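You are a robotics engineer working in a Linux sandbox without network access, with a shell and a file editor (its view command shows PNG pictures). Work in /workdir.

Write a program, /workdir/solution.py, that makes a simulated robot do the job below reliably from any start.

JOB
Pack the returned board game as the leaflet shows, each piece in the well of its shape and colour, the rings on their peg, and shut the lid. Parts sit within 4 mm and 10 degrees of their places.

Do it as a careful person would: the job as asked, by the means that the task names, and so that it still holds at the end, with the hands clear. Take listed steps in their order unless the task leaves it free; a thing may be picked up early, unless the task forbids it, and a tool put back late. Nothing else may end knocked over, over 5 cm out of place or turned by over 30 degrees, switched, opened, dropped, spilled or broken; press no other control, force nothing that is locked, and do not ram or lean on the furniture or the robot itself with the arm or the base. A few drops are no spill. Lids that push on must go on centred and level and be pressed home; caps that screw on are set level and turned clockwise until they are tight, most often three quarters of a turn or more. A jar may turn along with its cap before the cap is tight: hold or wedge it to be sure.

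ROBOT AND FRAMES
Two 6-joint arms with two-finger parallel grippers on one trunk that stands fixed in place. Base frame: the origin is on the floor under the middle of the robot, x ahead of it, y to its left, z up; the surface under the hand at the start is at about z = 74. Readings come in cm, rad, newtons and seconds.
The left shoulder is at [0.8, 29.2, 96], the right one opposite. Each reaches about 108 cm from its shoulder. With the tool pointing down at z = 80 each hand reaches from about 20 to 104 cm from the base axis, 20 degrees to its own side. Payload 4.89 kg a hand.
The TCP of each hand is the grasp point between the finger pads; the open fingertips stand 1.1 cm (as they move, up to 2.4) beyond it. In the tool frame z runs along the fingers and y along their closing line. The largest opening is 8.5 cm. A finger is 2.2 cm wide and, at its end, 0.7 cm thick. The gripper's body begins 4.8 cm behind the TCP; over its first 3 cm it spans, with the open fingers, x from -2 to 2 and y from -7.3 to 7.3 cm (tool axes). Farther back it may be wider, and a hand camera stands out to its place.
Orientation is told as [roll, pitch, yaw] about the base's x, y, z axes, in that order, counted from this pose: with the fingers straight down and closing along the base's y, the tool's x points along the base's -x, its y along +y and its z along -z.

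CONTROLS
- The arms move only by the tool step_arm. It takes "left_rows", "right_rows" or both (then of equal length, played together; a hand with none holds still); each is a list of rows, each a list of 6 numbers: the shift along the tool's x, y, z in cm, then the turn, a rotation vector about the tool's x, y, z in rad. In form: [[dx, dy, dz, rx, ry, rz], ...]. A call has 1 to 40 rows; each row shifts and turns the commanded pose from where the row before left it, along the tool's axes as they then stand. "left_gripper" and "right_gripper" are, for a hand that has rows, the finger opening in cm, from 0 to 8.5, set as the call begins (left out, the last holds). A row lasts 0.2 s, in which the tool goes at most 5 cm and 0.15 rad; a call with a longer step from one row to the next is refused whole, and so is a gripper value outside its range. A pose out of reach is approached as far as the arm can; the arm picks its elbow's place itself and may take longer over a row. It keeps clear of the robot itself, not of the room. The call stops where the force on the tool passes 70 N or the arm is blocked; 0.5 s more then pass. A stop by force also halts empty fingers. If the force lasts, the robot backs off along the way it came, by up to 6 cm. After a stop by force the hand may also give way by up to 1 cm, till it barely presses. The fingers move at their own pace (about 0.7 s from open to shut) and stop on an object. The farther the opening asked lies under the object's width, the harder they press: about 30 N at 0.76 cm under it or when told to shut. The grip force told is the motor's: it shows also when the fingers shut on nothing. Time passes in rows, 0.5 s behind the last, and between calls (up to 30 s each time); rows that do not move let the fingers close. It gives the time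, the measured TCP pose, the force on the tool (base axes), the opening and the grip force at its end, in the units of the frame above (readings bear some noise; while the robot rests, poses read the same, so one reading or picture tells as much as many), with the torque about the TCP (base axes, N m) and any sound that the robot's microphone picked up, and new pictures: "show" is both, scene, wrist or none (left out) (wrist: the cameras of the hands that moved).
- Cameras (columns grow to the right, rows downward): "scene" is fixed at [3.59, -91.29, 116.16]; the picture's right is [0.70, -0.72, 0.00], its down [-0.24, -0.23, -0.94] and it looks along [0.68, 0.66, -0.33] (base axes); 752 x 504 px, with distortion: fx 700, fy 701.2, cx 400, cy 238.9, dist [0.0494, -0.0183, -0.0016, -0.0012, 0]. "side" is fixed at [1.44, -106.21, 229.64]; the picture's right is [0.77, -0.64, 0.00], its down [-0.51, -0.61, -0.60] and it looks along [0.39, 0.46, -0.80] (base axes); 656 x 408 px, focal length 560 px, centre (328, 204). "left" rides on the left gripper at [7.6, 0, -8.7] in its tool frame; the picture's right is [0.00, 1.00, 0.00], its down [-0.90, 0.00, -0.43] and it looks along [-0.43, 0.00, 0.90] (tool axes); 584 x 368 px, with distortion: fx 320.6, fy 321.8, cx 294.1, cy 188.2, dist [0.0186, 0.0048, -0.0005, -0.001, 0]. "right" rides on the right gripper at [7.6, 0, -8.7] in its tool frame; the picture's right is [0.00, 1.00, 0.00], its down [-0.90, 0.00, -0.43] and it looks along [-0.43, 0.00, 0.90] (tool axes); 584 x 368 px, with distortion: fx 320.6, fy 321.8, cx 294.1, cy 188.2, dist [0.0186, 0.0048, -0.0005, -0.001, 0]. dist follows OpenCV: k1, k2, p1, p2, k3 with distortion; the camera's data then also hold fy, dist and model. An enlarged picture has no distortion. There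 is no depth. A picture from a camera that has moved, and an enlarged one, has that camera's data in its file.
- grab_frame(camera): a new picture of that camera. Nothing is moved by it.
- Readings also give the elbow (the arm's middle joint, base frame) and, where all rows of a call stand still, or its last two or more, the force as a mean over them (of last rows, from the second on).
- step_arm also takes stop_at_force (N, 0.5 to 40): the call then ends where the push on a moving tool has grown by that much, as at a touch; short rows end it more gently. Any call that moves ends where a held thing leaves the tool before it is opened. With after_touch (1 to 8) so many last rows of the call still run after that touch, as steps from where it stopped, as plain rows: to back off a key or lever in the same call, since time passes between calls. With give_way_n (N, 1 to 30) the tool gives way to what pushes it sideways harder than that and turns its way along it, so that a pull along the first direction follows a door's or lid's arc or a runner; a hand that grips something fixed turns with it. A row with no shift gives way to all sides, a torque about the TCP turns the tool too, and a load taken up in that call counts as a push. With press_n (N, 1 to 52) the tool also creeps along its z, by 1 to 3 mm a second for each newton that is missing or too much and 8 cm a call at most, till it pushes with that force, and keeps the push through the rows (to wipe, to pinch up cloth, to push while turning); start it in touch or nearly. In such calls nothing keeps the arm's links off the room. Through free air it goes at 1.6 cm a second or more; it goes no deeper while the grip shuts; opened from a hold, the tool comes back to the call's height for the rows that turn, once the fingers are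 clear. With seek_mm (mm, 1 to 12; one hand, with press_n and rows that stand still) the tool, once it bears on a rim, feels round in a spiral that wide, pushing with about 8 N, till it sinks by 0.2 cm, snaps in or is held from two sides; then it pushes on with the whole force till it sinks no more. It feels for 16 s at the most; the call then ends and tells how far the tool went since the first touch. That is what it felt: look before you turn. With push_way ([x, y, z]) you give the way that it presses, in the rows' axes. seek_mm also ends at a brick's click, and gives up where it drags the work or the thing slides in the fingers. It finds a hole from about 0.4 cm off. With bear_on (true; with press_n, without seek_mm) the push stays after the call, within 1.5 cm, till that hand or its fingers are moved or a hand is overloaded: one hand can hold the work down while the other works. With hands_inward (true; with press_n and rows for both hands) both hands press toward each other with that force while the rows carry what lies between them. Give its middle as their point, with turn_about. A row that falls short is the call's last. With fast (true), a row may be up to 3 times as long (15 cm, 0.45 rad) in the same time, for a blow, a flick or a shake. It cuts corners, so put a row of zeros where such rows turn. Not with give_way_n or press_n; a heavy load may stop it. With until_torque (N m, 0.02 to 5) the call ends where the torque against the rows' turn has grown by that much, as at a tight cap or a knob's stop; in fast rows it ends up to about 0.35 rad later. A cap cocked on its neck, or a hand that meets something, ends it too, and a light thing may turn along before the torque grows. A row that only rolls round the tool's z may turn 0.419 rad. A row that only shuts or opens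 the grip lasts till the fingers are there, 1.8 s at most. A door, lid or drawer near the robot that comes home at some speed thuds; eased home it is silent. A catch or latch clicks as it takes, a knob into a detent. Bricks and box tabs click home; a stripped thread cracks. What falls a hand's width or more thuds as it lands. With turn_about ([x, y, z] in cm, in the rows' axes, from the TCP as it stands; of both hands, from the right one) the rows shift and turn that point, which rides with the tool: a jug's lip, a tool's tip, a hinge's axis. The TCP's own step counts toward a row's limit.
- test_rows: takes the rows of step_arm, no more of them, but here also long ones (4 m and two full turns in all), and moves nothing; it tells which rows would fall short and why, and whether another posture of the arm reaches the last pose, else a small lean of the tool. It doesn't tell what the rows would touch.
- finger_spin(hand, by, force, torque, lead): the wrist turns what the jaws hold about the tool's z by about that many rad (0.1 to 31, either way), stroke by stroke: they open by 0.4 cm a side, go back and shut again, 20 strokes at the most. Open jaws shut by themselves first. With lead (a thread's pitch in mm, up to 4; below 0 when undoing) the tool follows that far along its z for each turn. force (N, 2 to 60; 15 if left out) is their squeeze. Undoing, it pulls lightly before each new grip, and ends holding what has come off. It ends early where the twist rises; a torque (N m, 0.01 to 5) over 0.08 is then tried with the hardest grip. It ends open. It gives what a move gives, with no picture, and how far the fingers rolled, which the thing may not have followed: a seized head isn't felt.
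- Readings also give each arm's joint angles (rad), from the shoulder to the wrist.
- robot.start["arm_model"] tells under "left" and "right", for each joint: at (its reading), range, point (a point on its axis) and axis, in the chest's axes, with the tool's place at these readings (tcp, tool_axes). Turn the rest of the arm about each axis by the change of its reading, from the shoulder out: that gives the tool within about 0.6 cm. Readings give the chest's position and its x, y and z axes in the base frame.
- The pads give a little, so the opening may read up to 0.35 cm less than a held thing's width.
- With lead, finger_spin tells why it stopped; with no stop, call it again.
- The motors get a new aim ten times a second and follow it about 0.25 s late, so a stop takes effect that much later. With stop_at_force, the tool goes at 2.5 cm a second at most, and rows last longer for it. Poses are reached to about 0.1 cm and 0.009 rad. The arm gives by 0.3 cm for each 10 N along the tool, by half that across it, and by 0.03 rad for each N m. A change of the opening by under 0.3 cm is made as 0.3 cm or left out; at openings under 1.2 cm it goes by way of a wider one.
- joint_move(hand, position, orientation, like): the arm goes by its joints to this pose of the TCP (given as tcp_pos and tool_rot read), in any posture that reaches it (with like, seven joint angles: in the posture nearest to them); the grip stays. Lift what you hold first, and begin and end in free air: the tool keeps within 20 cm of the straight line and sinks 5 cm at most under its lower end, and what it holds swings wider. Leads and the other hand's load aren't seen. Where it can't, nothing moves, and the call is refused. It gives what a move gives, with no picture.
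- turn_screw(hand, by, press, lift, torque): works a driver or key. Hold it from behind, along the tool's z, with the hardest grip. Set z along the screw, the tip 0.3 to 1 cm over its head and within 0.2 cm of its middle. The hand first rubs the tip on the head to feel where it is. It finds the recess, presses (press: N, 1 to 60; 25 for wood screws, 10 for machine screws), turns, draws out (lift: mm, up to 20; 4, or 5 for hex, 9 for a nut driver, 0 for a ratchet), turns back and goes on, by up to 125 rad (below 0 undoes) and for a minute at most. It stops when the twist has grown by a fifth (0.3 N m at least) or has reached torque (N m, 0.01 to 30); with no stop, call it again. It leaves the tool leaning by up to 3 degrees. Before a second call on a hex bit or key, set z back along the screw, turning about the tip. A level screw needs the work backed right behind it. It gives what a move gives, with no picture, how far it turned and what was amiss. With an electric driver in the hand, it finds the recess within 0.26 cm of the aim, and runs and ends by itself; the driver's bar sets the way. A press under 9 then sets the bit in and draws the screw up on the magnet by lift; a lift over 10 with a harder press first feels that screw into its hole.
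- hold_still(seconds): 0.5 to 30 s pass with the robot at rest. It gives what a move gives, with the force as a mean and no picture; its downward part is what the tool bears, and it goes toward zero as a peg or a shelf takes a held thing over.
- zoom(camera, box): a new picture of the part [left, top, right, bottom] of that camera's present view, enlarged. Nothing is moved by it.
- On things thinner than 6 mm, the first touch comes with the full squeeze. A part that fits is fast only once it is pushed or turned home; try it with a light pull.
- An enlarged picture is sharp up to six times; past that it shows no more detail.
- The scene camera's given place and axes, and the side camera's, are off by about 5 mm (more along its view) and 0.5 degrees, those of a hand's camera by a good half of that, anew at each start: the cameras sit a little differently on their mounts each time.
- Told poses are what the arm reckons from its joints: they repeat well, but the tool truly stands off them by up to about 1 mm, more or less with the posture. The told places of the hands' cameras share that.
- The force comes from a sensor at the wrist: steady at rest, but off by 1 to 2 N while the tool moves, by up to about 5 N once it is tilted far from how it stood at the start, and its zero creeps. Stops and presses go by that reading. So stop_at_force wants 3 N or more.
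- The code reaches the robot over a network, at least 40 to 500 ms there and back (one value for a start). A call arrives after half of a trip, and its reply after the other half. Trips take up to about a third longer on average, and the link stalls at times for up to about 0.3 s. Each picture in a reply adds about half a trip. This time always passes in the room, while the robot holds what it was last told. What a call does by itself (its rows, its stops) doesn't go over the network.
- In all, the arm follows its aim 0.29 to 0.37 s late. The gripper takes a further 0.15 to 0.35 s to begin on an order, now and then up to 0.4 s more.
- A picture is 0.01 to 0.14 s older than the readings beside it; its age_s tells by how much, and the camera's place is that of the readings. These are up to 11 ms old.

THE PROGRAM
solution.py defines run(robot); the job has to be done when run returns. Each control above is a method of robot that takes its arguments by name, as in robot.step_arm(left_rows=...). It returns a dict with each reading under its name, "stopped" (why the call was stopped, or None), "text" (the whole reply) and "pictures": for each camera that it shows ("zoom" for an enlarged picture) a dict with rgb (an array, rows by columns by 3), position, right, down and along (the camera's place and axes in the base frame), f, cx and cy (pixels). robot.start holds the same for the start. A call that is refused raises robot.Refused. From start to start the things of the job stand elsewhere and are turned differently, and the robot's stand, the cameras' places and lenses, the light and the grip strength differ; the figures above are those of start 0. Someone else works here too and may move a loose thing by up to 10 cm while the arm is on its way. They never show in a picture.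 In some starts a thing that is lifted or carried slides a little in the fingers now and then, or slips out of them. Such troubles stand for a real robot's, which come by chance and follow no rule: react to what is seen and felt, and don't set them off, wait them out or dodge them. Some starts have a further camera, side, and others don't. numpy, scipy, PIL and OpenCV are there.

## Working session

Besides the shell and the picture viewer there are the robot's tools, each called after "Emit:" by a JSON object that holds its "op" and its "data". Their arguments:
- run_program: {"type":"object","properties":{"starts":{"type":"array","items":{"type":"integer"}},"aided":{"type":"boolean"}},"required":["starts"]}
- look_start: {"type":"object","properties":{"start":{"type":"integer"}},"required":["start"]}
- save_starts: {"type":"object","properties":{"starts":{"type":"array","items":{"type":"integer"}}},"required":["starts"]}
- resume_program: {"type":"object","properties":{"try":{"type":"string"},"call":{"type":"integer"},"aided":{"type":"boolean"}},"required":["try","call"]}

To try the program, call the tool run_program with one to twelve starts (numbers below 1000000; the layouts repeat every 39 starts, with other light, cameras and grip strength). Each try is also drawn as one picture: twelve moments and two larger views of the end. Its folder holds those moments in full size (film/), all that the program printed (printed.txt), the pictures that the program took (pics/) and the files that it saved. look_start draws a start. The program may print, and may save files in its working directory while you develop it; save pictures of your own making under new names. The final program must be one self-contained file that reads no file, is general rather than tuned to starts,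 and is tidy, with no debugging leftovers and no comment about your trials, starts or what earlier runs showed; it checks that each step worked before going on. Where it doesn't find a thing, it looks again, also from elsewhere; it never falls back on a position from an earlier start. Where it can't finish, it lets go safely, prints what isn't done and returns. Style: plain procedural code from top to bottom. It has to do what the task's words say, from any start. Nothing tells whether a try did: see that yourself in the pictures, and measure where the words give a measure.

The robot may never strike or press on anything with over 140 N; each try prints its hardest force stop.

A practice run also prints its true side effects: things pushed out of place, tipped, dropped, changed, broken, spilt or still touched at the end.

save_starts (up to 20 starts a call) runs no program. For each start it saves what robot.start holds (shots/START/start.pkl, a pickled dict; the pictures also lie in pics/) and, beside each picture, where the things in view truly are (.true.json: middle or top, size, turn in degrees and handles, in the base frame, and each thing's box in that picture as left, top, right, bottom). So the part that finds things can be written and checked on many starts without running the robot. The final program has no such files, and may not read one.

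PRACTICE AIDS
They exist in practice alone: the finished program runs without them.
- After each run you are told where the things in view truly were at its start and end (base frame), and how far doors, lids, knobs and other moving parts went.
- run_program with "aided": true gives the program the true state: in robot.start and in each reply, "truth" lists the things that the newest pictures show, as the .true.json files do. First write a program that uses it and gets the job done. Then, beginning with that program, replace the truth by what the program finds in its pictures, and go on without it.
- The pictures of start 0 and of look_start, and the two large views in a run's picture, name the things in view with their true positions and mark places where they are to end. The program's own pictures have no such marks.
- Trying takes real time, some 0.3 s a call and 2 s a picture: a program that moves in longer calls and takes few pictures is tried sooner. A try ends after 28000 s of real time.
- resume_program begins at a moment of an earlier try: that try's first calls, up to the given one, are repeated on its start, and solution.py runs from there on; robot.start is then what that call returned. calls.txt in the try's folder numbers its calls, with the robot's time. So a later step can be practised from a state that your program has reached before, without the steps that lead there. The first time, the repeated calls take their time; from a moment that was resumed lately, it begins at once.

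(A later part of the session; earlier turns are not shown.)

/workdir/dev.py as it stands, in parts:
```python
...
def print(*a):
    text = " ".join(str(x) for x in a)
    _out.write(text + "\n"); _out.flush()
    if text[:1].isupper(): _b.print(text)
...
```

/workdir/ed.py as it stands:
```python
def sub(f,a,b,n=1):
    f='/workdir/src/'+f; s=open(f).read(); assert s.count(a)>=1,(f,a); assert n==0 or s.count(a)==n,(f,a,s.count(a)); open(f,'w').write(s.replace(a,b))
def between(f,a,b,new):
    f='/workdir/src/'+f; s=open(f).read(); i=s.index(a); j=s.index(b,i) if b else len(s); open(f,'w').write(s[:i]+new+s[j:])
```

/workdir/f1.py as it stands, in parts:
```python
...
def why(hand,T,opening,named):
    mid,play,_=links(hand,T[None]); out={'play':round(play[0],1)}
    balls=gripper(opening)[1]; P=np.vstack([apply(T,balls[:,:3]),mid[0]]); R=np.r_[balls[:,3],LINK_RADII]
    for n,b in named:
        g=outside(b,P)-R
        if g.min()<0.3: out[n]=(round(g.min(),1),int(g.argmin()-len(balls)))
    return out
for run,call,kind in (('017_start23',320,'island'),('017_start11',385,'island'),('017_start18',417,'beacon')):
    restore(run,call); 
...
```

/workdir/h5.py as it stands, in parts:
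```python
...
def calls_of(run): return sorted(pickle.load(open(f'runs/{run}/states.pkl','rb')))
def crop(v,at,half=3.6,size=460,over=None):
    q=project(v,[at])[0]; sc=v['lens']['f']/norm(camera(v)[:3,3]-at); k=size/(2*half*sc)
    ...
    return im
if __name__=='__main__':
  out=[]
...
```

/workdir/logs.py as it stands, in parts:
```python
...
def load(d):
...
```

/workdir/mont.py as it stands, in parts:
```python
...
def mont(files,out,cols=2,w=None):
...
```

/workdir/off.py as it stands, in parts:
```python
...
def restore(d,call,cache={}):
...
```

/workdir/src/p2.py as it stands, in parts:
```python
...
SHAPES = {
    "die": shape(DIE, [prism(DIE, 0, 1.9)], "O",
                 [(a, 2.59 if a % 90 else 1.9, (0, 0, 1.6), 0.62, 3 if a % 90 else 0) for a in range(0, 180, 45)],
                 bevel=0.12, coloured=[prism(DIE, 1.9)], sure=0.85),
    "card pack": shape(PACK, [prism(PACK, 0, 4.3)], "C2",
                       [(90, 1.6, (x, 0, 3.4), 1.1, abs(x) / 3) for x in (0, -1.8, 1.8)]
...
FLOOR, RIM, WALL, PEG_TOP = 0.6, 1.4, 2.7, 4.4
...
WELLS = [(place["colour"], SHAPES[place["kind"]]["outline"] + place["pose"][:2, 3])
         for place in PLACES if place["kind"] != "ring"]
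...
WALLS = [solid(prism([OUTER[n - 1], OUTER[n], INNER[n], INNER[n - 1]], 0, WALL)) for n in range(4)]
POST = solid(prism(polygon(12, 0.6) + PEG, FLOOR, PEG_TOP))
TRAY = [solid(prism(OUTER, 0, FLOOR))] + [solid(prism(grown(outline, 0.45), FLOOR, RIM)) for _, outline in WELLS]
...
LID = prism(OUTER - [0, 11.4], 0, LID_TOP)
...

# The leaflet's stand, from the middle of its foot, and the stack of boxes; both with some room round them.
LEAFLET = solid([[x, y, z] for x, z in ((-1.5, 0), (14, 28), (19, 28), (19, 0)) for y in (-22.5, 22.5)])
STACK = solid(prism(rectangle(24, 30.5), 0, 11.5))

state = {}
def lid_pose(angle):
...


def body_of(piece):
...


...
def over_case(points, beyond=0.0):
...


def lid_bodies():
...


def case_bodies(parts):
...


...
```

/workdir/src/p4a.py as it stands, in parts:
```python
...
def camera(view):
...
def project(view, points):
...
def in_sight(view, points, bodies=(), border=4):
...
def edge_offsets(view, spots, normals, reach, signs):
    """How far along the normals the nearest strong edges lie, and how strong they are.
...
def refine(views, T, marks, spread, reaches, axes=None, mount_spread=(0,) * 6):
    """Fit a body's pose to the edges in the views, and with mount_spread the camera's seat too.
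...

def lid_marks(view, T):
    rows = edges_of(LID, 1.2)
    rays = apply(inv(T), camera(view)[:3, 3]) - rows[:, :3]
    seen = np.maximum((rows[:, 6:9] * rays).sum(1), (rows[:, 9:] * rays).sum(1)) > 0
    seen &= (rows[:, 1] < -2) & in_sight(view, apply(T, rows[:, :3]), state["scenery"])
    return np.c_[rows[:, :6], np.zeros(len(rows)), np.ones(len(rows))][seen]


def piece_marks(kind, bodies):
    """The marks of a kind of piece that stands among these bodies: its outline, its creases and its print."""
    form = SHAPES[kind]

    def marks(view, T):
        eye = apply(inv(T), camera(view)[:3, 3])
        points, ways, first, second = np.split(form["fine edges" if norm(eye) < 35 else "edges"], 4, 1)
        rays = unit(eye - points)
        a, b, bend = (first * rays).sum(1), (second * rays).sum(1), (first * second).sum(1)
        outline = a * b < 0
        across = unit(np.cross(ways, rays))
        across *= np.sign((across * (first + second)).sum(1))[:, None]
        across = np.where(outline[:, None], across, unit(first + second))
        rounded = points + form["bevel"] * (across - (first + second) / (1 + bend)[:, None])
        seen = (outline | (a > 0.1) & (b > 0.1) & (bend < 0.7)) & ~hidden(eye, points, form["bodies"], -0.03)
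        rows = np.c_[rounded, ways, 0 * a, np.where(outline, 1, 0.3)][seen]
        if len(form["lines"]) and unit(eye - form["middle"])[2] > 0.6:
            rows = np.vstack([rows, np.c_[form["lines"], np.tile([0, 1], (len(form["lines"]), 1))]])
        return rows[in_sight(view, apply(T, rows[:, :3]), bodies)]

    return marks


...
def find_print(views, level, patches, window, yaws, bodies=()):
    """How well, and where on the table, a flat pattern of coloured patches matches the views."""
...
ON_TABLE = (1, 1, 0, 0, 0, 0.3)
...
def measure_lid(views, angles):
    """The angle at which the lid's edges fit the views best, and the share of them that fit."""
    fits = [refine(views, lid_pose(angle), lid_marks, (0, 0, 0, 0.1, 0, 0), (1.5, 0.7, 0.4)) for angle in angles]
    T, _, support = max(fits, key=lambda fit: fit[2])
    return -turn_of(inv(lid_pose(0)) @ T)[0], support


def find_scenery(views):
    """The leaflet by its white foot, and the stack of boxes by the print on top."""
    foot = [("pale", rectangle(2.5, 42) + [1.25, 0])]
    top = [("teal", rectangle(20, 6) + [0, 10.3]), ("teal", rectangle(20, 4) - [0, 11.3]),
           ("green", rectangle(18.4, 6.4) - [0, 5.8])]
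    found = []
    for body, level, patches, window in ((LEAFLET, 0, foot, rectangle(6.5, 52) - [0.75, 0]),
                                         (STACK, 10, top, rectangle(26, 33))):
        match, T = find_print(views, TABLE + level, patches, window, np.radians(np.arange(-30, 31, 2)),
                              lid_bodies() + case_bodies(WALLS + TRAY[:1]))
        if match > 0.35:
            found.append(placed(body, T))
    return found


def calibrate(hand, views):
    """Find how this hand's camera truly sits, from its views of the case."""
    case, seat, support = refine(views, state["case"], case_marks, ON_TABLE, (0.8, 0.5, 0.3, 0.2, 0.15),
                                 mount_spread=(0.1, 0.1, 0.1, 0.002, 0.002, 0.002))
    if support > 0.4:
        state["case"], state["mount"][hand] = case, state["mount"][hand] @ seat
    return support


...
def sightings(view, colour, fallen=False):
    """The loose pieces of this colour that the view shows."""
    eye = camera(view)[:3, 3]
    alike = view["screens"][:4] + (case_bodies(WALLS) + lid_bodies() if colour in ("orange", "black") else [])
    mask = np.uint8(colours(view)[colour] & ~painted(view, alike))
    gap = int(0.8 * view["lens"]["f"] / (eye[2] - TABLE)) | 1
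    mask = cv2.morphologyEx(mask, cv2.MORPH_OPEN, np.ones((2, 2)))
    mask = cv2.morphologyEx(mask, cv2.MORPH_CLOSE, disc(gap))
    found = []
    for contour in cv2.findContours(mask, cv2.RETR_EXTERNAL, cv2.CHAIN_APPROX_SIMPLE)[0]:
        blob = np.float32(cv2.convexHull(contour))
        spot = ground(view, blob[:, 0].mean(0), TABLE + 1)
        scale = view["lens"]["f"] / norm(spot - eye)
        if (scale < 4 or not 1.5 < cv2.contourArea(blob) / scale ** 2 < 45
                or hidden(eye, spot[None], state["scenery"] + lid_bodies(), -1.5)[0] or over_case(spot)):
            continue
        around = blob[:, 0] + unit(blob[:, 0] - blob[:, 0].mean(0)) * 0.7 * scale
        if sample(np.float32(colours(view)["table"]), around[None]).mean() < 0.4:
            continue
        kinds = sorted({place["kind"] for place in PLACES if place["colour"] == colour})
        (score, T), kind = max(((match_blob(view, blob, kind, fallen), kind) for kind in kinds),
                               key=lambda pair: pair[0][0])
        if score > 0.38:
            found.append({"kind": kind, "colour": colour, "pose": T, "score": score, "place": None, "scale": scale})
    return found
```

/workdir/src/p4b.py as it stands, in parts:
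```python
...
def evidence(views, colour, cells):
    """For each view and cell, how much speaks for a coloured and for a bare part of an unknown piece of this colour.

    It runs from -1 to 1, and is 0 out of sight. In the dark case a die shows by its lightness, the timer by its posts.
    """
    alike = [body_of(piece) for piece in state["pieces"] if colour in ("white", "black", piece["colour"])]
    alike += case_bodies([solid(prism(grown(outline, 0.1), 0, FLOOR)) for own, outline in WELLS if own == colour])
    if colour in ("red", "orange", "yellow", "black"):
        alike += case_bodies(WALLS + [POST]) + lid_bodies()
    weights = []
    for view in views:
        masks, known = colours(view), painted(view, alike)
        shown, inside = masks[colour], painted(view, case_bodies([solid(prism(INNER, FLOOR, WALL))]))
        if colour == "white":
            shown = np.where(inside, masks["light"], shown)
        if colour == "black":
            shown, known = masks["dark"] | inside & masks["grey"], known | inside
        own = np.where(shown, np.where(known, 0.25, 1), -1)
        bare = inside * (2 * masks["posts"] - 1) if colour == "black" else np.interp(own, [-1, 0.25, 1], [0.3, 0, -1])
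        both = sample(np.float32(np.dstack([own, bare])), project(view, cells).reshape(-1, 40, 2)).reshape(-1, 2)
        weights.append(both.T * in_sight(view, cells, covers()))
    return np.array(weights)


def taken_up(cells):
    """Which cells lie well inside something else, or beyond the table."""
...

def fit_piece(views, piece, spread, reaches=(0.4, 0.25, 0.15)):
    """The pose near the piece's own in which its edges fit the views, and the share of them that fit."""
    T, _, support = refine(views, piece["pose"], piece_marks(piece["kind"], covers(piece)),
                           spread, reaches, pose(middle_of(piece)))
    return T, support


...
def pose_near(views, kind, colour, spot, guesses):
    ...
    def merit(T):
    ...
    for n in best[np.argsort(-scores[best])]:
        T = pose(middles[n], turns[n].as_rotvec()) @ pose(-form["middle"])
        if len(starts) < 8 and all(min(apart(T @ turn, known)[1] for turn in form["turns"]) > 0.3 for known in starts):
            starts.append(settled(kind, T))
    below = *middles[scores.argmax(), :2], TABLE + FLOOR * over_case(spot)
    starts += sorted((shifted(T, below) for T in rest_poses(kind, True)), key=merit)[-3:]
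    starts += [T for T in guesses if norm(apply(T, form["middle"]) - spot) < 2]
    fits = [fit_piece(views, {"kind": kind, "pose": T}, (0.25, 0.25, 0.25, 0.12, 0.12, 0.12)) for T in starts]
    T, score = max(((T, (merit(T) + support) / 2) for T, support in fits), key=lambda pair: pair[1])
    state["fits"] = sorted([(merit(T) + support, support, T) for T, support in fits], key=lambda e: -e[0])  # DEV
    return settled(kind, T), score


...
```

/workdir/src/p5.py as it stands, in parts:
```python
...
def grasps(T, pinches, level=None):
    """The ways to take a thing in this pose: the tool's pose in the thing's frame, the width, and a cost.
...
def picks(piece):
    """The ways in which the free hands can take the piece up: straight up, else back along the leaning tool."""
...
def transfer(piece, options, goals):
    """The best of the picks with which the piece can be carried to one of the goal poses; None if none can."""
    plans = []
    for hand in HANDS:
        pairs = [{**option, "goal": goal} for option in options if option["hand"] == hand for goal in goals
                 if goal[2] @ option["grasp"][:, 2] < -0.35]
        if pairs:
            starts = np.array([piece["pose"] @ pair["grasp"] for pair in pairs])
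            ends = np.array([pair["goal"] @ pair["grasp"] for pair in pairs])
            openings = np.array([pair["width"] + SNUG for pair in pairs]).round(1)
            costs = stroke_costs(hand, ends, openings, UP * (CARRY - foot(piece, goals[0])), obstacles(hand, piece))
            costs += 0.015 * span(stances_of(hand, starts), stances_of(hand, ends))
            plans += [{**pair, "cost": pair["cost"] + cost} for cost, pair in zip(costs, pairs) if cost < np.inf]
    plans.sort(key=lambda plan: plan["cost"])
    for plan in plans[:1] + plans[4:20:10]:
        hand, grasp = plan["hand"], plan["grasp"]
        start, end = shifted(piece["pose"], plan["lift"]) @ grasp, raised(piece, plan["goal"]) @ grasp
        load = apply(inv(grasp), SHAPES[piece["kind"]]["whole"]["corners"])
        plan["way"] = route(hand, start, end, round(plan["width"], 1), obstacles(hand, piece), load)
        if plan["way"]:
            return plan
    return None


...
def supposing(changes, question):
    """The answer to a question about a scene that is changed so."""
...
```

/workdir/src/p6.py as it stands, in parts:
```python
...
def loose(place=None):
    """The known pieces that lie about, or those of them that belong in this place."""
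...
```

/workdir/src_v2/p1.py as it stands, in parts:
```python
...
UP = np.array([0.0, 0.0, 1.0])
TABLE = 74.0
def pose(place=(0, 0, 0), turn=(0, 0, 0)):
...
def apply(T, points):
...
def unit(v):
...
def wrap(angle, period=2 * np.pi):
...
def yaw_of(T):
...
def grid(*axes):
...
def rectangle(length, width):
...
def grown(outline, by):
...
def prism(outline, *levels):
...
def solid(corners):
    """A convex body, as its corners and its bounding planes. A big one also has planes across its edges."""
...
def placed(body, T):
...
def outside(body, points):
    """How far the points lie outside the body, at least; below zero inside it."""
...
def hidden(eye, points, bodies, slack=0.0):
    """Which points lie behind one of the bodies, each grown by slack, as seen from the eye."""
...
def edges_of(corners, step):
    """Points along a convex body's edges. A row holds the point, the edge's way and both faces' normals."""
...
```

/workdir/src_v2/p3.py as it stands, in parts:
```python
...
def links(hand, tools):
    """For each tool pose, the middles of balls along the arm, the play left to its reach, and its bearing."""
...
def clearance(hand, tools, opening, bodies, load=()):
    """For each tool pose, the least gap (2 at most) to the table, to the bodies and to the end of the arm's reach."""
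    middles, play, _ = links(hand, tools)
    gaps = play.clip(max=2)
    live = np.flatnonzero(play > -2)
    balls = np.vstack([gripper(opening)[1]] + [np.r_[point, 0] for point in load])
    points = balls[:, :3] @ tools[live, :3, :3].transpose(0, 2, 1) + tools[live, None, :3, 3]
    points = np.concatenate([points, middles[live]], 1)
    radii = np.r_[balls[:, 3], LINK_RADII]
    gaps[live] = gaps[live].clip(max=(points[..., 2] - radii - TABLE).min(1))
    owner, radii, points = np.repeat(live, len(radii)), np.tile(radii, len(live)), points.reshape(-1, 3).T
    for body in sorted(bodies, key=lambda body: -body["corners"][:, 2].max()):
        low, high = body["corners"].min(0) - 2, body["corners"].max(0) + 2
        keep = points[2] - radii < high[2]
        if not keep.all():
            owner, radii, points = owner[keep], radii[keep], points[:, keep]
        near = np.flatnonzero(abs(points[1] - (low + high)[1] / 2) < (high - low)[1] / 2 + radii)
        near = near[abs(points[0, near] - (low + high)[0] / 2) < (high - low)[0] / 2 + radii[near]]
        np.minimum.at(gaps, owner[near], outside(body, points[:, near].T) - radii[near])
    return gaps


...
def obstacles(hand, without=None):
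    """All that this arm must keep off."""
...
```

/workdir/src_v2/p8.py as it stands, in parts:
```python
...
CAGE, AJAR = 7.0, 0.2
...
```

View /workdir/v/a.png

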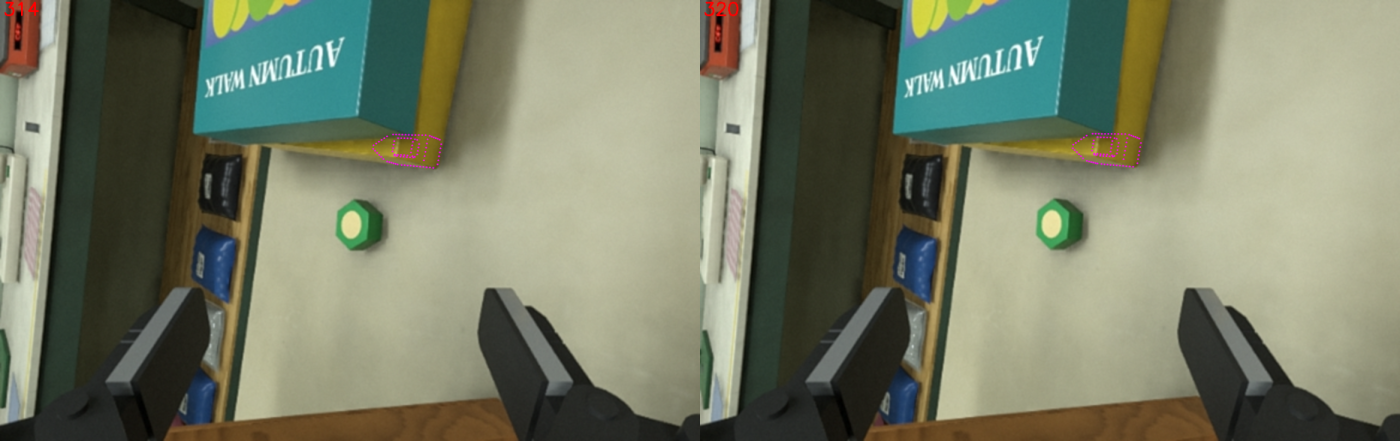

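```bash
cd /workdir && python3 - <<'E'
import json,glob
for s in (23,11,18,0):
    names=set()
    for f in glob.glob(f'shots/{s}/pics/*.true.json')+glob.glob(f'shots/{s}/*.true.json'):
        d=json.load(open(f)); 
        for t in (d if isinstance(d,list) else d.get('things',[])): names.add(t['name'])
    print(s,names)
E
cat > f2.py <<'E'
exec(open('h5.py').read().split("if __name__")[0])
ims=[]
for run in sys.argv[1:]:
    S=calls_of(run); restore(run,S[22]); sc=state['scenery']; mount=state['mount']; case=state['case']
    st=[b for b in sc if b['corners'][:,2].max()<90]
    if not st: print(run,'no stack'); continue
    st=st[0]; c=st['corners'].mean(0); best=[]
    for k in S:
        v=restore(run,k)
        if 'scenery' not in state or 'case' not in state: state['case']=case
        state['mount']=mount
        e=camera(v)[:3,3]
        if in_sight(v,np.array([c+[-10,8,0],c+[-10,-8,0]]),[],30).all(): best.append((norm(e-c),k))
    for _,k in sorted(best)[:1]:
        v=restore(run,k); state['mount']=mount
        E=edges_of(st['corners'],0.7)[:,:3]; im=crop(v,c+[-3,0,0],24,460,[(E,(255,0,255))]); cv2.putText(im,f'{run[4:]} {k}',(5,20),0,0.7,(0,0,255),2); ims.append(im)
mont(ims,'v/a.png',4,None)
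E
export OMP_NUM_THREADS=1; python3 f2.py 017_start23 017_start11 017_start18 017_start0 017_start33 017_start22 017_start24 017_start38
```

```text
23 {'yellow boat', 'purple card pack', 'life ring', 'white die', 'wooden game case', 'teal card pack', 'blue boat', 'island tile', 'green boat', 'red boat', 'sand timer'}
11 {'yellow boat', 'purple card pack', 'life ring', 'white die', 'wooden game case', 'teal card pack', 'blue boat', 'island tile', 'green boat', 'red boat', 'sand timer'}
18 {'yellow boat', 'purple card pack', 'life ring', 'white die', 'wooden game case', 'teal card pack', 'blue boat', 'island tile', 'green boat', 'red boat', 'sand timer'}
0 {'yellow boat', 'purple card pack', 'life ring', 'white die', 'wooden game case', 'teal card pack', 'blue boat', 'island tile', 'green boat', 'red boat', 'sand timer'}
```

View /workdir/v/a.png

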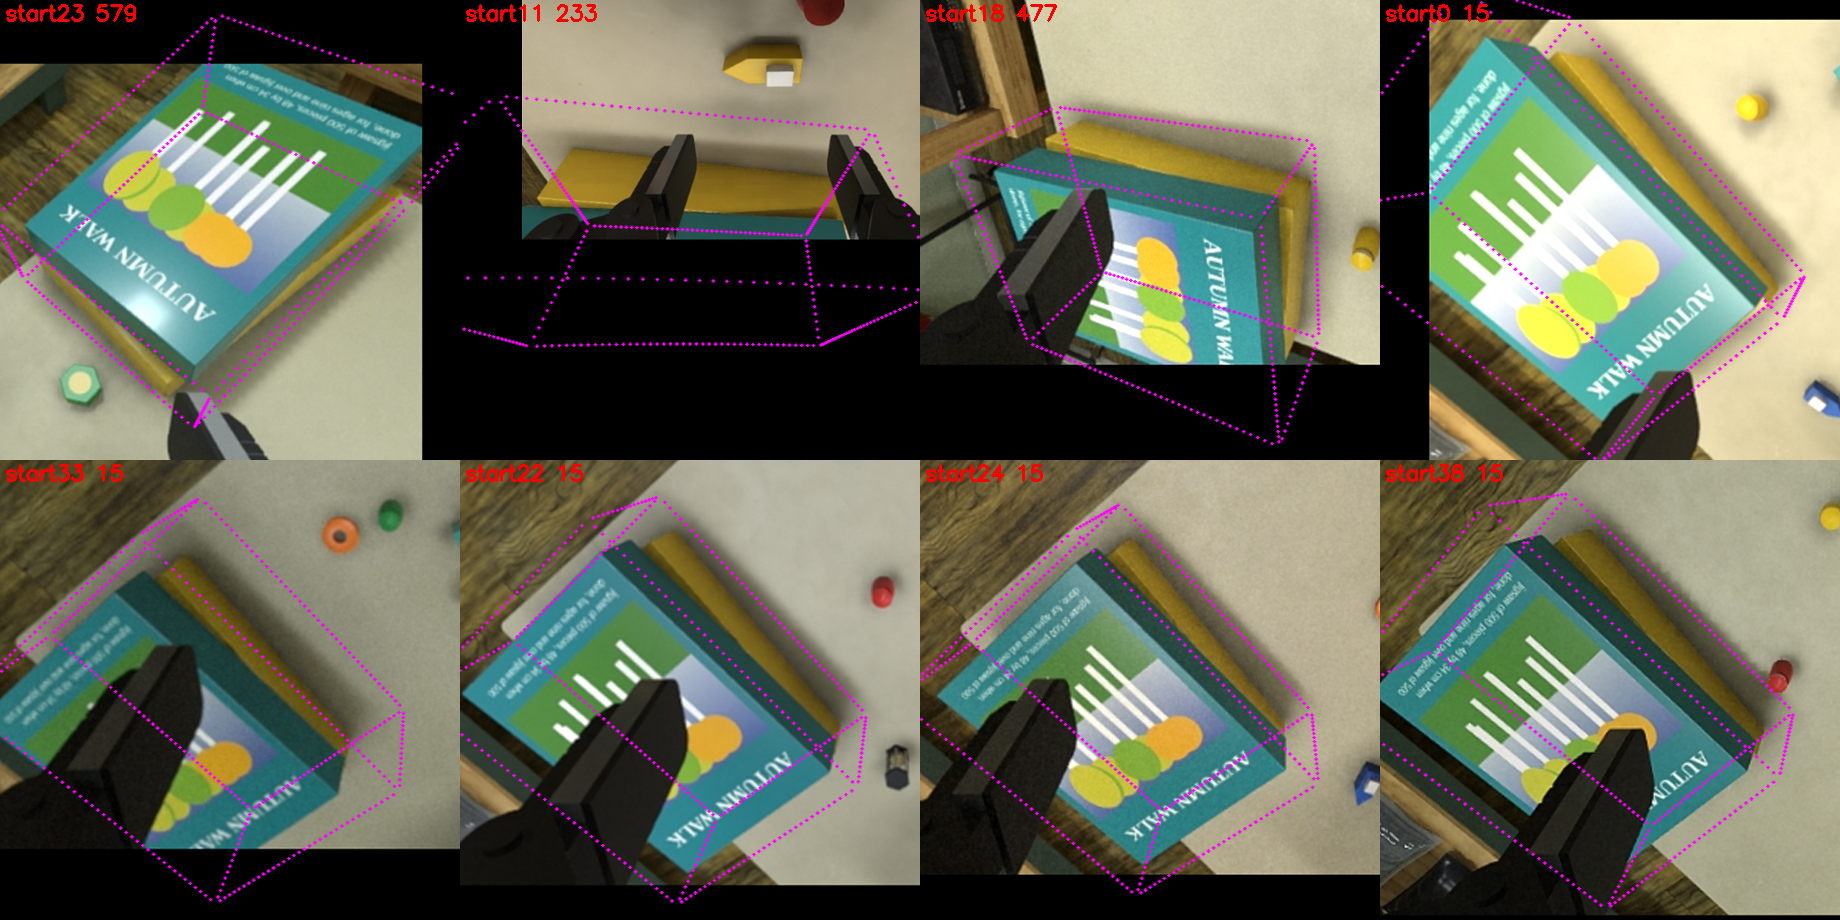

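```bash
cd /workdir && cat > f3.py <<'E'
exec(open('h5.py').read().split("if __name__")[0])
from scipy.optimize import least_squares
def boxes(p):
    x,y,a,L,W,H,l,w,h,dx,dy,da=p; T=pose((x,y,74),a*UP)
    return [apply(T,prism(rectangle(L,W),h,H)),apply(T@pose((dx,dy,0),da*UP),prism(rectangle(l,w),0,h))]
PAIRS=[(i,(i+1)%4) for i in range(4)]+[(4+i,4+(i+1)%4) for i in range(4)]+[(i,i+4) for i in range(4)]
def pts(p):
    s=np.linspace(0.06,0.94,14)[:,None]; P=[];D=[]
    for C in boxes(p):
        for i,j in PAIRS: P.append(C[i]+s*(C[j]-C[i])); D.append(np.tile(unit(C[j]-C[i]),(14,1)))
    return np.vstack(P),np.vstack(D)
ims=[]
for run in sys.argv[1:]:
    S=calls_of(run); restore(run,S[22]); mount=state['mount']; case=state['case']
    st=[b for b in state['scenery'] if b['corners'][:,2].max()<90][0]; C=st['corners']; c=C.mean(0)
    r=cv2.minAreaRect(np.float32(C[:,:2])); a=wrap(np.radians(r[2]),np.pi/2); V=[]
    for k in S:
        v=restore(run,k); state['mount']=mount
        if in_sight(v,np.array([c+[-10,8,0],c+[-10,-8,0],c+[-8,12,0]]),[],10).sum()>=2 and all(norm(camera(v)[:3,3]-camera(u)[:3,3])>8 for u in V): V.append(v)
    V=sorted(V,key=lambda v:norm(camera(v)[:3,3]-c))[:12]; state['mount']=mount
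    best=None
    for dx0,dy0,da0 in ((0,0,0.1),(0,0,-0.1),(1.5,0,0.1),(1.5,0,-0.1)):
      p=np.array([c[0]+dx0,c[1]+dy0,a,20,26.5,10,20,27,5,0,0,da0]); p0=p.copy()
      for reach in (2.5,2,1.5,1.5,1,1,0.6,0.6,0.4,0.3):
        M=[];tot=0
        for v in V:
            P,D=pts(p); ok=in_sight(v,P,lid_bodies(),6)&~hidden(camera(v)[:3,3],P,[solid(b) for b in boxes(p)],-0.05)
            if ok.sum()<4: continue
            q=project(v,P[ok]); n=unit(project(v,P[ok]+0.01*D[ok])-q)@[[0,1],[-1,0]]
            o,s=edge_offsets(v,q,n,max(2,round(reach*320/norm(camera(v)[:3,3]-c))),np.zeros(len(q))); g=s>4; tot+=ok.sum()
            M.append((v,np.flatnonzero(ok)[g],(q+o[:,None]*n)[g],n[g]))
        f=lambda p:np.concatenate([((project(v,pts(p)[0][i])-q)*n).sum(1) for v,i,q,n in M]+[(p-p0)*0.3])
        R=least_squares(f,p,loss='cauchy',f_scale=1+reach,max_nfev=8); p=R.x
      sup=(abs(R.fun[:-12])<1.2).sum()/tot
      if best is None or sup>best[0]: best=sup,p
    sup,p=best; print(run,len(V),round(sup,2),c[:2].round(1),round(a,2),p.round(2),flush=True)
    for v in V[:2]:
        P,D=pts(p); ok=~hidden(camera(v)[:3,3],P,[solid(b) for b in boxes(p)],-0.05); ims.append(crop(v,c+[-3,0,0],22,460,[(P[ok],(255,0,255))]))
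mont(ims,'v/a.png',4,None)
E
export OMP_NUM_THREADS=1; timeout 550 python3 f3.py 017_start23 017_start18 017_start33 017_start22
```

```text
017_start23 12 0.88 [113.5 -43.5] 0.07 [113.53 -43.41   0.05  19.93  26.93   9.93  20.75  26.97   5.06   0.49   0.34  -0.09]
017_start18 6 0.95 [113.  -48.5] 0.07 [113.51 -48.39   0.05  20.    26.93   9.81  19.91  26.94   4.95  -0.02   0.41  -0.09]
017_start33 3 0.51 [114.5 -38.5] 0.03 [114.77 -38.46  -0.03  19.3   25.81  10.2    7.1   28.46   5.77  -5.7   -2.35   0.1 ]
017_start22 5 0.92 [113.5 -43.5] 0.03 [113.66 -43.33   0.05  20.11  26.93   9.83  19.97  26.94   4.98   0.03   0.37  -0.09]
```

View /workdir/v/a.png

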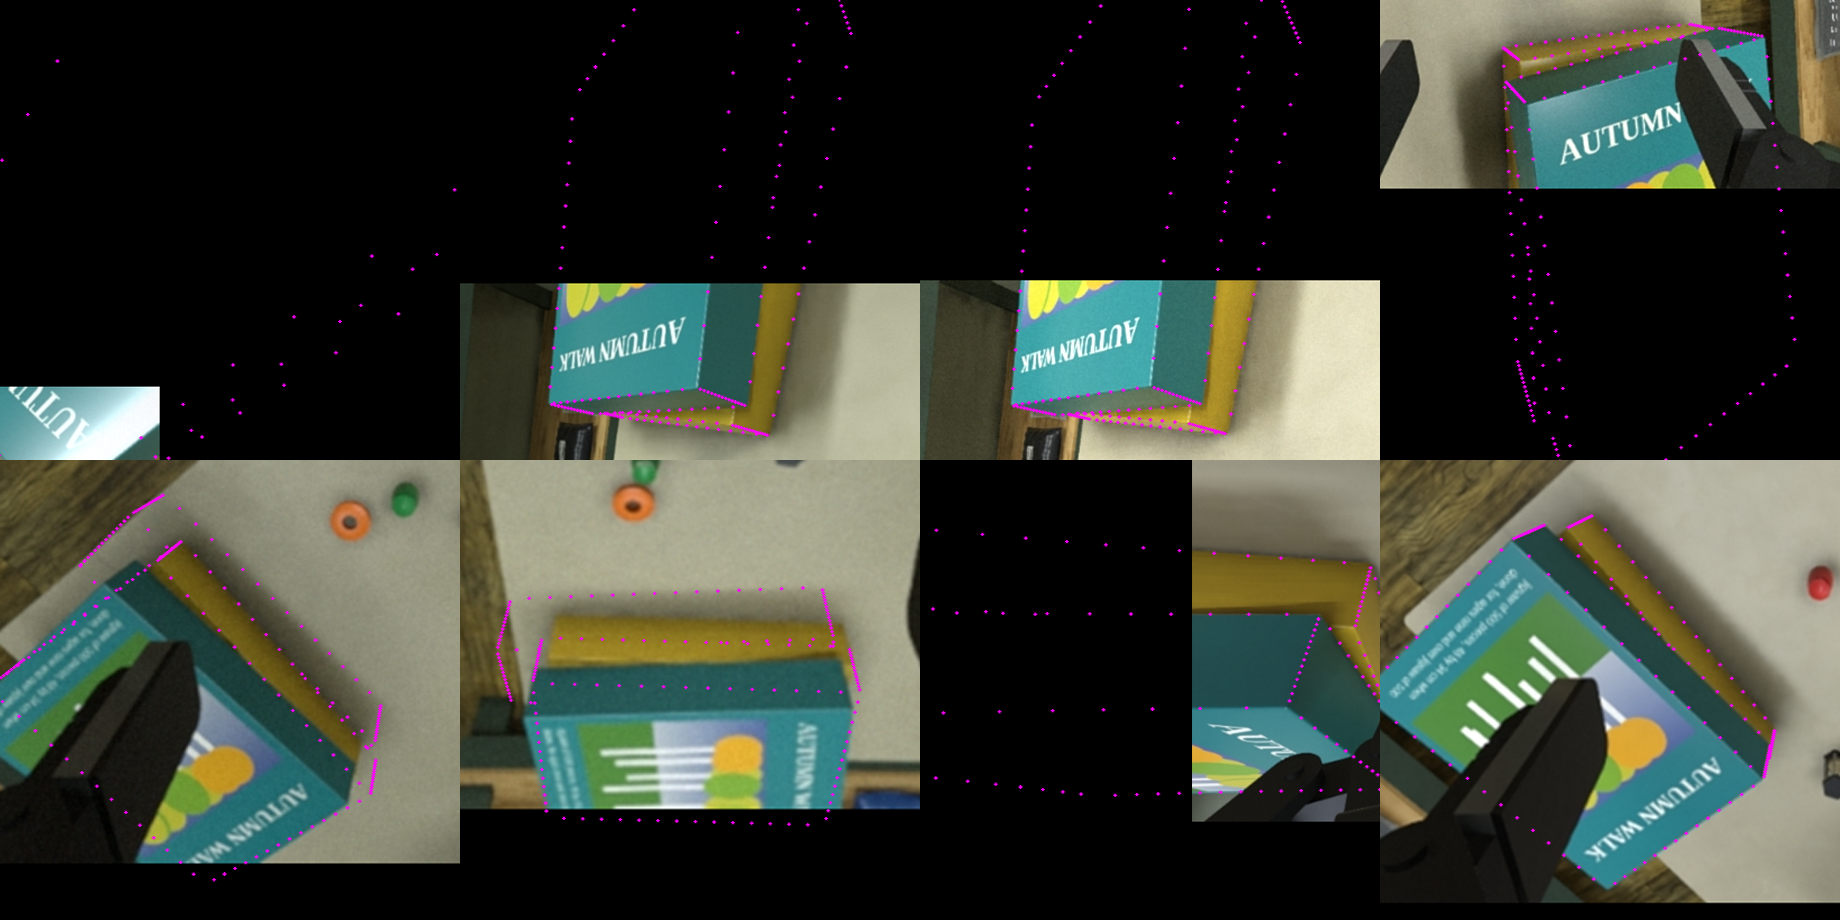

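```bash
cd /workdir && cp -r src src_v3 && cat > e4.py <<'E'
from ed import *
sub('p2.py','''# The leaflet's stand, from the middle of its foot, and the stack of boxes; both with some room round them.
LEAFLET = solid([[x, y, z] for x, z in ((-1.5, 0), (14, 28), (19, 28), (19, 0)) for y in (-22.5, 22.5)])
STACK = solid(prism(rectangle(24, 30.5), 0, 11.5))
''','''# The leaflet's stand with some room round it, from the middle of its foot.
LEAFLET = solid([[x, y, z] for x, z in ((-1.5, 0), (14, 28), (19, 28), (19, 0)) for y in (-22.5, 22.5)])


def stack(room):
    """The two boxes that lie on each other, with this much room round them."""
    box = prism(rectangle(20 + 2 * room, 27 + 2 * room), 0, 5 + room)
    return [box + 5 * UP, apply(pose((0, 0.4, 0), -0.09 * UP), box)]

''')
between('p4a.py','def lid_marks(view, T):','def piece_marks(kind, bodies):','''def box_marks(hulls, bodies, up_to=99):
    """The marks of a few big boxes that stand among these bodies: their edges, up to this y."""
    rows, own = np.vstack([edges_of(hull, 1.2) for hull in hulls]), [solid(hull) for hull in hulls]
    rows = np.c_[rows[:, :6], np.zeros(len(rows)), np.ones(len(rows))][rows[:, 1] < up_to]

    def marks(view, T):
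        seen = ~hidden(apply(inv(T), camera(view)[:3, 3]), rows[:, :3], own, -0.03)
        return rows[seen & in_sight(view, apply(T, rows[:, :3]), bodies)]

    return marks


''')
sub('p4a.py','''    fits = [refine(views, lid_pose(angle), lid_marks, (0, 0, 0, 0.1, 0, 0), (1.5, 0.7, 0.4)) for angle in angles]
''','''    marks = box_marks([LID], state["scenery"], -2)
    fits = [refine(views, lid_pose(angle), marks, (0, 0, 0, 0.1, 0, 0), (1.5, 0.7, 0.4)) for angle in angles]
''')
between('p4a.py','def find_scenery(views):','def calibrate(hand, views):','''def find_scenery(views):
    """The leaflet by its white foot, and the stack of boxes by the print on top and then by its edges."""
    yaws, bodies = np.radians(np.arange(-30, 31, 2)), lid_bodies() + case_bodies(WALLS + TRAY[:1])
    foot = [("pale", rectangle(2.5, 42) + [1.25, 0])]
    top = [("teal", rectangle(20, 6) + [0, 10.3]), ("teal", rectangle(20, 4) - [0, 11.3]),
           ("green", rectangle(18.4, 6.4) - [0, 5.8])]
    match, T = find_print(views, TABLE, foot, rectangle(6.5, 52) - [0.75, 0], yaws, bodies)
    found = [placed(LEAFLET, T)] if match > 0.35 else []
    match, T = find_print(views, TABLE + 10, top, rectangle(26, 33), yaws, bodies)
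    if match > 0.35:
        marks = box_marks(stack(0), bodies + found)
        fitted, _, support = max((refine(views, T @ pose((x, 0, 0), yaw * UP), marks, ON_TABLE, (1.5, 1, 0.6, 0.4))
                                  for x, yaw in grid((-2, 0, 2, 4), (-0.06, 0.06))), key=lambda fit: fit[2])
        print("   stack", round(support, 2), T[:2, 3], fitted[:2, 3].round(1), round(yaw_of(fitted), 2))  # DEV
        T, room = (fitted, 0.3) if support > 0.55 else (T, 2)
        found += [placed(solid(box), T) for box in stack(room)]
    return found


''')
sub('p4a.py','''or hidden(eye, spot[None], state["scenery"] + lid_bodies(), -1.5)[0] or over_case(spot)):''',
 '''or hidden(eye, spot[None], state["scenery"])[0] or hidden(eye, spot[None], lid_bodies(), -1.5)[0]):''')
sub('p4a.py','''        if (scale < 4 or not 1.5 < cv2.contourArea(blob) / scale ** 2 < 45
''','''        if (scale < 4 or not 1.5 < cv2.contourArea(blob) / scale ** 2 < 45 or over_case(spot)
''')
# finder
sub('p4b.py','''    alike += case_bodies([solid(prism(grown(outline, 0.1), 0, FLOOR)) for own, outline in WELLS if own == colour])
''','''    alike += state["scenery"] + case_bodies([solid(prism(grown(outline, 0.1), 0, FLOOR))
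                                             for own, outline in WELLS if own == colour])
''')
sub('p4b.py','''def fit_piece(''','''def plausible(kind, T):
    """Whether a piece could lie in this pose: on something, and not within another thing."""
    lowered = apply(T, SHAPES[kind]["skin"][:, :3]) - 1.2 * UP
    bearers = case_bodies(WALLS + TRAY + [POST]) + [body_of(piece) for piece in state["pieces"]]
    return ((lowered[:, 2].min() < TABLE or any(outside(body, lowered).min() < 0 for body in bearers))
            and not taken_up(apply(T, [SHAPES[kind]["middle"]]))[0])


def fit_piece(''')
sub('p4b.py','''    T, score = max(((T, (merit(T) + support) / 2) for T, support in fits), key=lambda pair: pair[1])
''','''    T, score = max(((T, (merit(T) + support) / 2 - 0.4 * (not plausible(kind, T))) for T, support in fits),
                   key=lambda pair: pair[1])
''')
# memory
sub('p3.py','''    middles, play, _ = links(hand, tools)
    gaps = play.clip(max=2)
''','''    if len(tools) > 1000:
        return np.concatenate([clearance(hand, half, opening, bodies, load) for half in np.array_split(tools, 2)])
    middles, play, _ = links(hand, tools)
    gaps = play.clip(max=2)
''')
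sub('p5.py','''        if pairs:
            starts =''','''        if pairs:
            pairs = pairs if len(pairs) < 12000 else state["dice"].permutation(pairs)[:12000]
            starts =''')
E
python3 e4.py && cat > f4.py <<'E'
exec(open('h5.py').read().split("if __name__")[0])
for run in sys.argv[1:]:
    S=calls_of(run); V=[]
    for c in S[:14]:
        (start,log),SS=restore.__defaults__[0].get(run,((None,None),None)); V.append(restore(run,c))
    restore(run,S[14]); state['scenery']=[]; state['pieces']=[]
    t=time.time(); print(run,end=' '); sc=find_scenery(V[:8]); print(' '*14,end=' '); sc=find_scenery(V); restore.__defaults__[0].clear()
E
export OMP_NUM_THREADS=1; timeout 570 python3 f4.py $(ls runs | grep "^01[467]_" | grep -v 017_start21) 2>&1 | paste - - | sed 's/  */ /g'
```

```text
014_start1 stack 0.79 [108.5 -48.5] [108.6 -48.5] 0.06	 stack 0.8 [108.5 -48.5] [108.6 -48.5] 0.06
014_start2 stack 0.86 [108.5 -48.5] [108.6 -48.5] 0.05	 stack 0.86 [108.5 -48.5] [108.6 -48.5] 0.05
014_start3 stack 0.78 [112.5 -53.5] [113.5 -53.5] 0.05	 stack 0.78 [112.5 -53.5] [113.5 -53.5] 0.05
014_start4 stack 0.89 [108.5 -48.5] [108.6 -48.6] 0.06	 stack 0.89 [108.5 -48.5] [108.6 -48.6] 0.06
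014_start5 stack 0.82 [108.5 -48.5] [108.7 -48.4] 0.06	 stack 0.82 [108.5 -48.5] [108.7 -48.4] 0.06
014_start6 stack 0.85 [108. -38.5] [108.4 -38.6] 0.05	 stack 0.85 [108. -38.5] [108.4 -38.6] 0.05
014_start7 stack 0.82 [108.5 -48.5] [108.5 -48.5] 0.05	 stack 0.82 [108.5 -48.5] [108.5 -48.5] 0.05
014_start8 stack 0.77 [112.5 -48.5] [113.3 -48.5] 0.06	 stack 0.77 [112.5 -48.5] [113.3 -48.5] 0.06
016_start12 stack 0.85 [113. -43.5] [113.6 -43.3] 0.05	 stack 0.85 [113. -43.5] [113.6 -43.3] 0.05
016_start13 stack 0.84 [109. -48.5] [108.8 -48.4] 0.06	 stack 0.84 [109. -48.5] [108.8 -48.4] 0.06
016_start14 stack 0.82 [108. -38.5] [108.6 -38.5] 0.05	 stack 0.82 [108. -38.5] [108.6 -38.5] 0.05
016_start15 stack 0.82 [108.5 -48.5] [108.6 -48.4] 0.05	 stack 0.82 [108.5 -48.5] [108.6 -48.4] 0.05
016_start16 stack 0.82 [108. -38.5] [108.4 -38.4] 0.05	 stack 0.82 [108. -38.5] [108.4 -38.4] 0.05
016_start19 stack 0.86 [108. -38.5] [108.6 -38.3] 0.05	 stack 0.86 [108. -38.5] [108.6 -38.3] 0.05
016_start20 stack 0.85 [108.5 -48.5] [108.7 -48.4] 0.06	 stack 0.85 [108.5 -48.5] [108.7 -48.4] 0.06
016_start9 stack 0.92 [108.5 -48.5] [108.6 -48.5] 0.06	 stack 0.92 [108.5 -48.5] [108.6 -48.5] 0.06
017_start0 stack 0.81 [108. -58.5] [108.6 -58.5] 0.05	 stack 0.81 [108. -58.5] [108.6 -58.5] 0.05
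017_start11 stack 0.8 [114. -59.] [118.5 -58.4] 0.06	 stack 0.8 [114. -59.] [118.5 -58.4] 0.06
017_start17 stack 0.86 [113. -43.5] [113.6 -43.4] 0.05	 stack 0.86 [113. -43.5] [113.6 -43.4] 0.05
017_start18 stack 0.84 [113. -48.5] [113.5 -48.4] 0.06	 stack 0.84 [113. -48.5] [113.5 -48.4] 0.06
017_start22 stack 0.88 [113.5 -43.5] [113.7 -43.3] 0.06	 stack 0.88 [113.5 -43.5] [113.7 -43.3] 0.06
017_start23 stack 0.85 [113. -43.5] [113.5 -43.4] 0.06	 stack 0.85 [113. -43.5] [113.5 -43.4] 0.05
017_start24 stack 0.84 [108. -38.5] [108.4 -38.4] 0.05	 stack 0.84 [108. -38.5] [108.4 -38.4] 0.05
017_start30 stack 0.81 [108.5 -53.5] [108.5 -53.5] 0.05	 stack 0.81 [108.5 -53.5] [108.5 -53.5] 0.05
017_start33 stack 0.79 [114.5 -38.5] [118.8 -38.3] 0.06	 stack 0.78 [114.5 -38.5] [118.8 -38.3] 0.06
017_start35 stack 0.84 [108. -38.5] [108.5 -38.5] 0.06	 stack 0.84 [108. -38.5] [108.5 -38.5] 0.06
017_start38 stack 0.87 [113. -48.5] [113.4 -48.5] 0.06	 stack 0.83 [113. -48.5] [113.5 -48.4] 0.05
```

```bash
cd /workdir && cat > f5.py <<'E'
exec(open('h5.py').read().split("if __name__")[0])
src=open('f1.py').read(); exec(src[src.index('def why'):src.index('for run,call')])
def far(run,call,kind):
    S=calls_of(run); V=[restore(run,c) for c in S[:8]]; restore(run,S[14]); state['scenery']=[]; state['pieces']=[]; sc=find_scenery(V)
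    for c in S:
        if c>call:
            restore(run,c); L=[q for q in loose() if q['kind']==kind and q['pose'][0,3]>100]
            if L: break
    state['scenery']=sc; state['tries']=0; state['pieces']=[q for q in state['pieces'] if q['place'] or q['score']>0.5]; return L[0]
if __name__=='__main__':
  for run,call,kind in (('017_start23',320,'island'),('017_start11',385,'island'),('017_start18',417,'beacon')):
    p=far(run,call,kind); print(run,p['pose'][:3,3],[(q['kind'],q['pose'][:2,3].round()) for q in loose()])
    for name,ch in (('as is',{}),('lid low',{'lid':AJAR})):
        O=supposing(ch,lambda:picks(p)); print('  ',name,len(O),sorted(round(o['cost'],1) for o in O)[:5])
    if run.endswith('23'):
      named=[('lid',lid_bodies()[0])]+[(f'sc{i}',b) for i,b in enumerate(state['scenery'])]
      for off in (0,-5,-10,-15,-20,-30):
        G=grasps(p['pose']@pose(turn=np.radians(off)*UP),SHAPES[kind]['pinches'][1::2])
        tools=np.array([p['pose']@pose(turn=np.radians(off)*UP)@g for g,_,_ in G]); c=clearance('right',tools,4.2,obstacles('right')); n=c.argmax()
        print('     ',off,c[n].round(2),round(np.degrees(np.arccos(min(1,-tools[n,2,2])))),(tools[n,:2,2]).round(2),why('right',tools[n],4.2,named))
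E
export OMP_NUM_THREADS=1; python3 f5.py; python3 - <<'E'
import pickle
s=pickle.load(open('/workdir/shots/23/start.pkl','rb'))
for j in s['arm_model']['right']['joints'] if 'joints' in s['arm_model']['right'] else s['arm_model']['right']: print(j)
E
```

```text
   stack 0.85 [113.  -43.5] [113.5 -43.4] 0.06
017_start23 [109.98 -24.    74.  ] [('beacon', array([ 78., -33.])), ('beacon', array([ 61., -21.])), ('beacon', array([82., 22.])), ('beacon', array([ 77., -41.])), ('island', array([110., -24.]))]
   as is 0 []
   lid low 0 []
      0 -2.09 56 [ 0.74 -0.38] {'play': np.float64(-2.1), 'lid': (np.float64(-2.7), -7)}
      -5 -2.21 32 [0.47 0.25] {'play': np.float64(-2.2), 'sc1': (np.float64(-2.8), -74), 'sc2': (np.float64(-0.7), -111)}
      -10 -2.29 48 [0.68 0.29] {'play': np.float64(1.3), 'sc1': (np.float64(-2.3), -109), 'sc2': (np.float64(-1.7), -111)}
      -15 -2.01 48 [0.71 0.23] {'play': np.float64(1.5), 'sc1': (np.float64(-2.0), -73), 'sc2': (np.float64(-1.5), -111)}
      -20 -1.72 48 [0.72 0.17] {'play': np.float64(1.6), 'sc1': (np.float64(-1.7), -77), 'sc2': (np.float64(-1.3), -111)}
      -30 -1.09 48 [0.74 0.04] {'play': np.float64(1.3), 'sc1': (np.float64(-1.1), -117), 'sc2': (np.float64(-1.0), -72)}
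   stack 0.8 [114. -59.] [118.5 -58.4] 0.06
017_start11 [103.23 -32.52  74.  ] [('beacon', array([ 68., -37.])), ('beacon', array([73., 23.])), ('beacon', array([ 74., -40.])), ('beacon', array([ 90., -53.])), ('island', array([103., -33.]))]
   as is 2 [np.float64(8.9), np.float64(9.8)]
   lid low 27 [np.float64(1.1), np.float64(1.3), np.float64(1.5), np.float64(1.8), np.float64(1.8)]
   stack 0.84 [113.  -48.5] [113.5 -48.4] 0.06
017_start18 [108.64 -28.44  74.  ] [('beacon', array([109., -28.]))]
   as is 0 []
   lid low 2 [np.float64(6.6), np.float64(6.7)]
at
range
point
axis
slides
tcp
tool_axes
```

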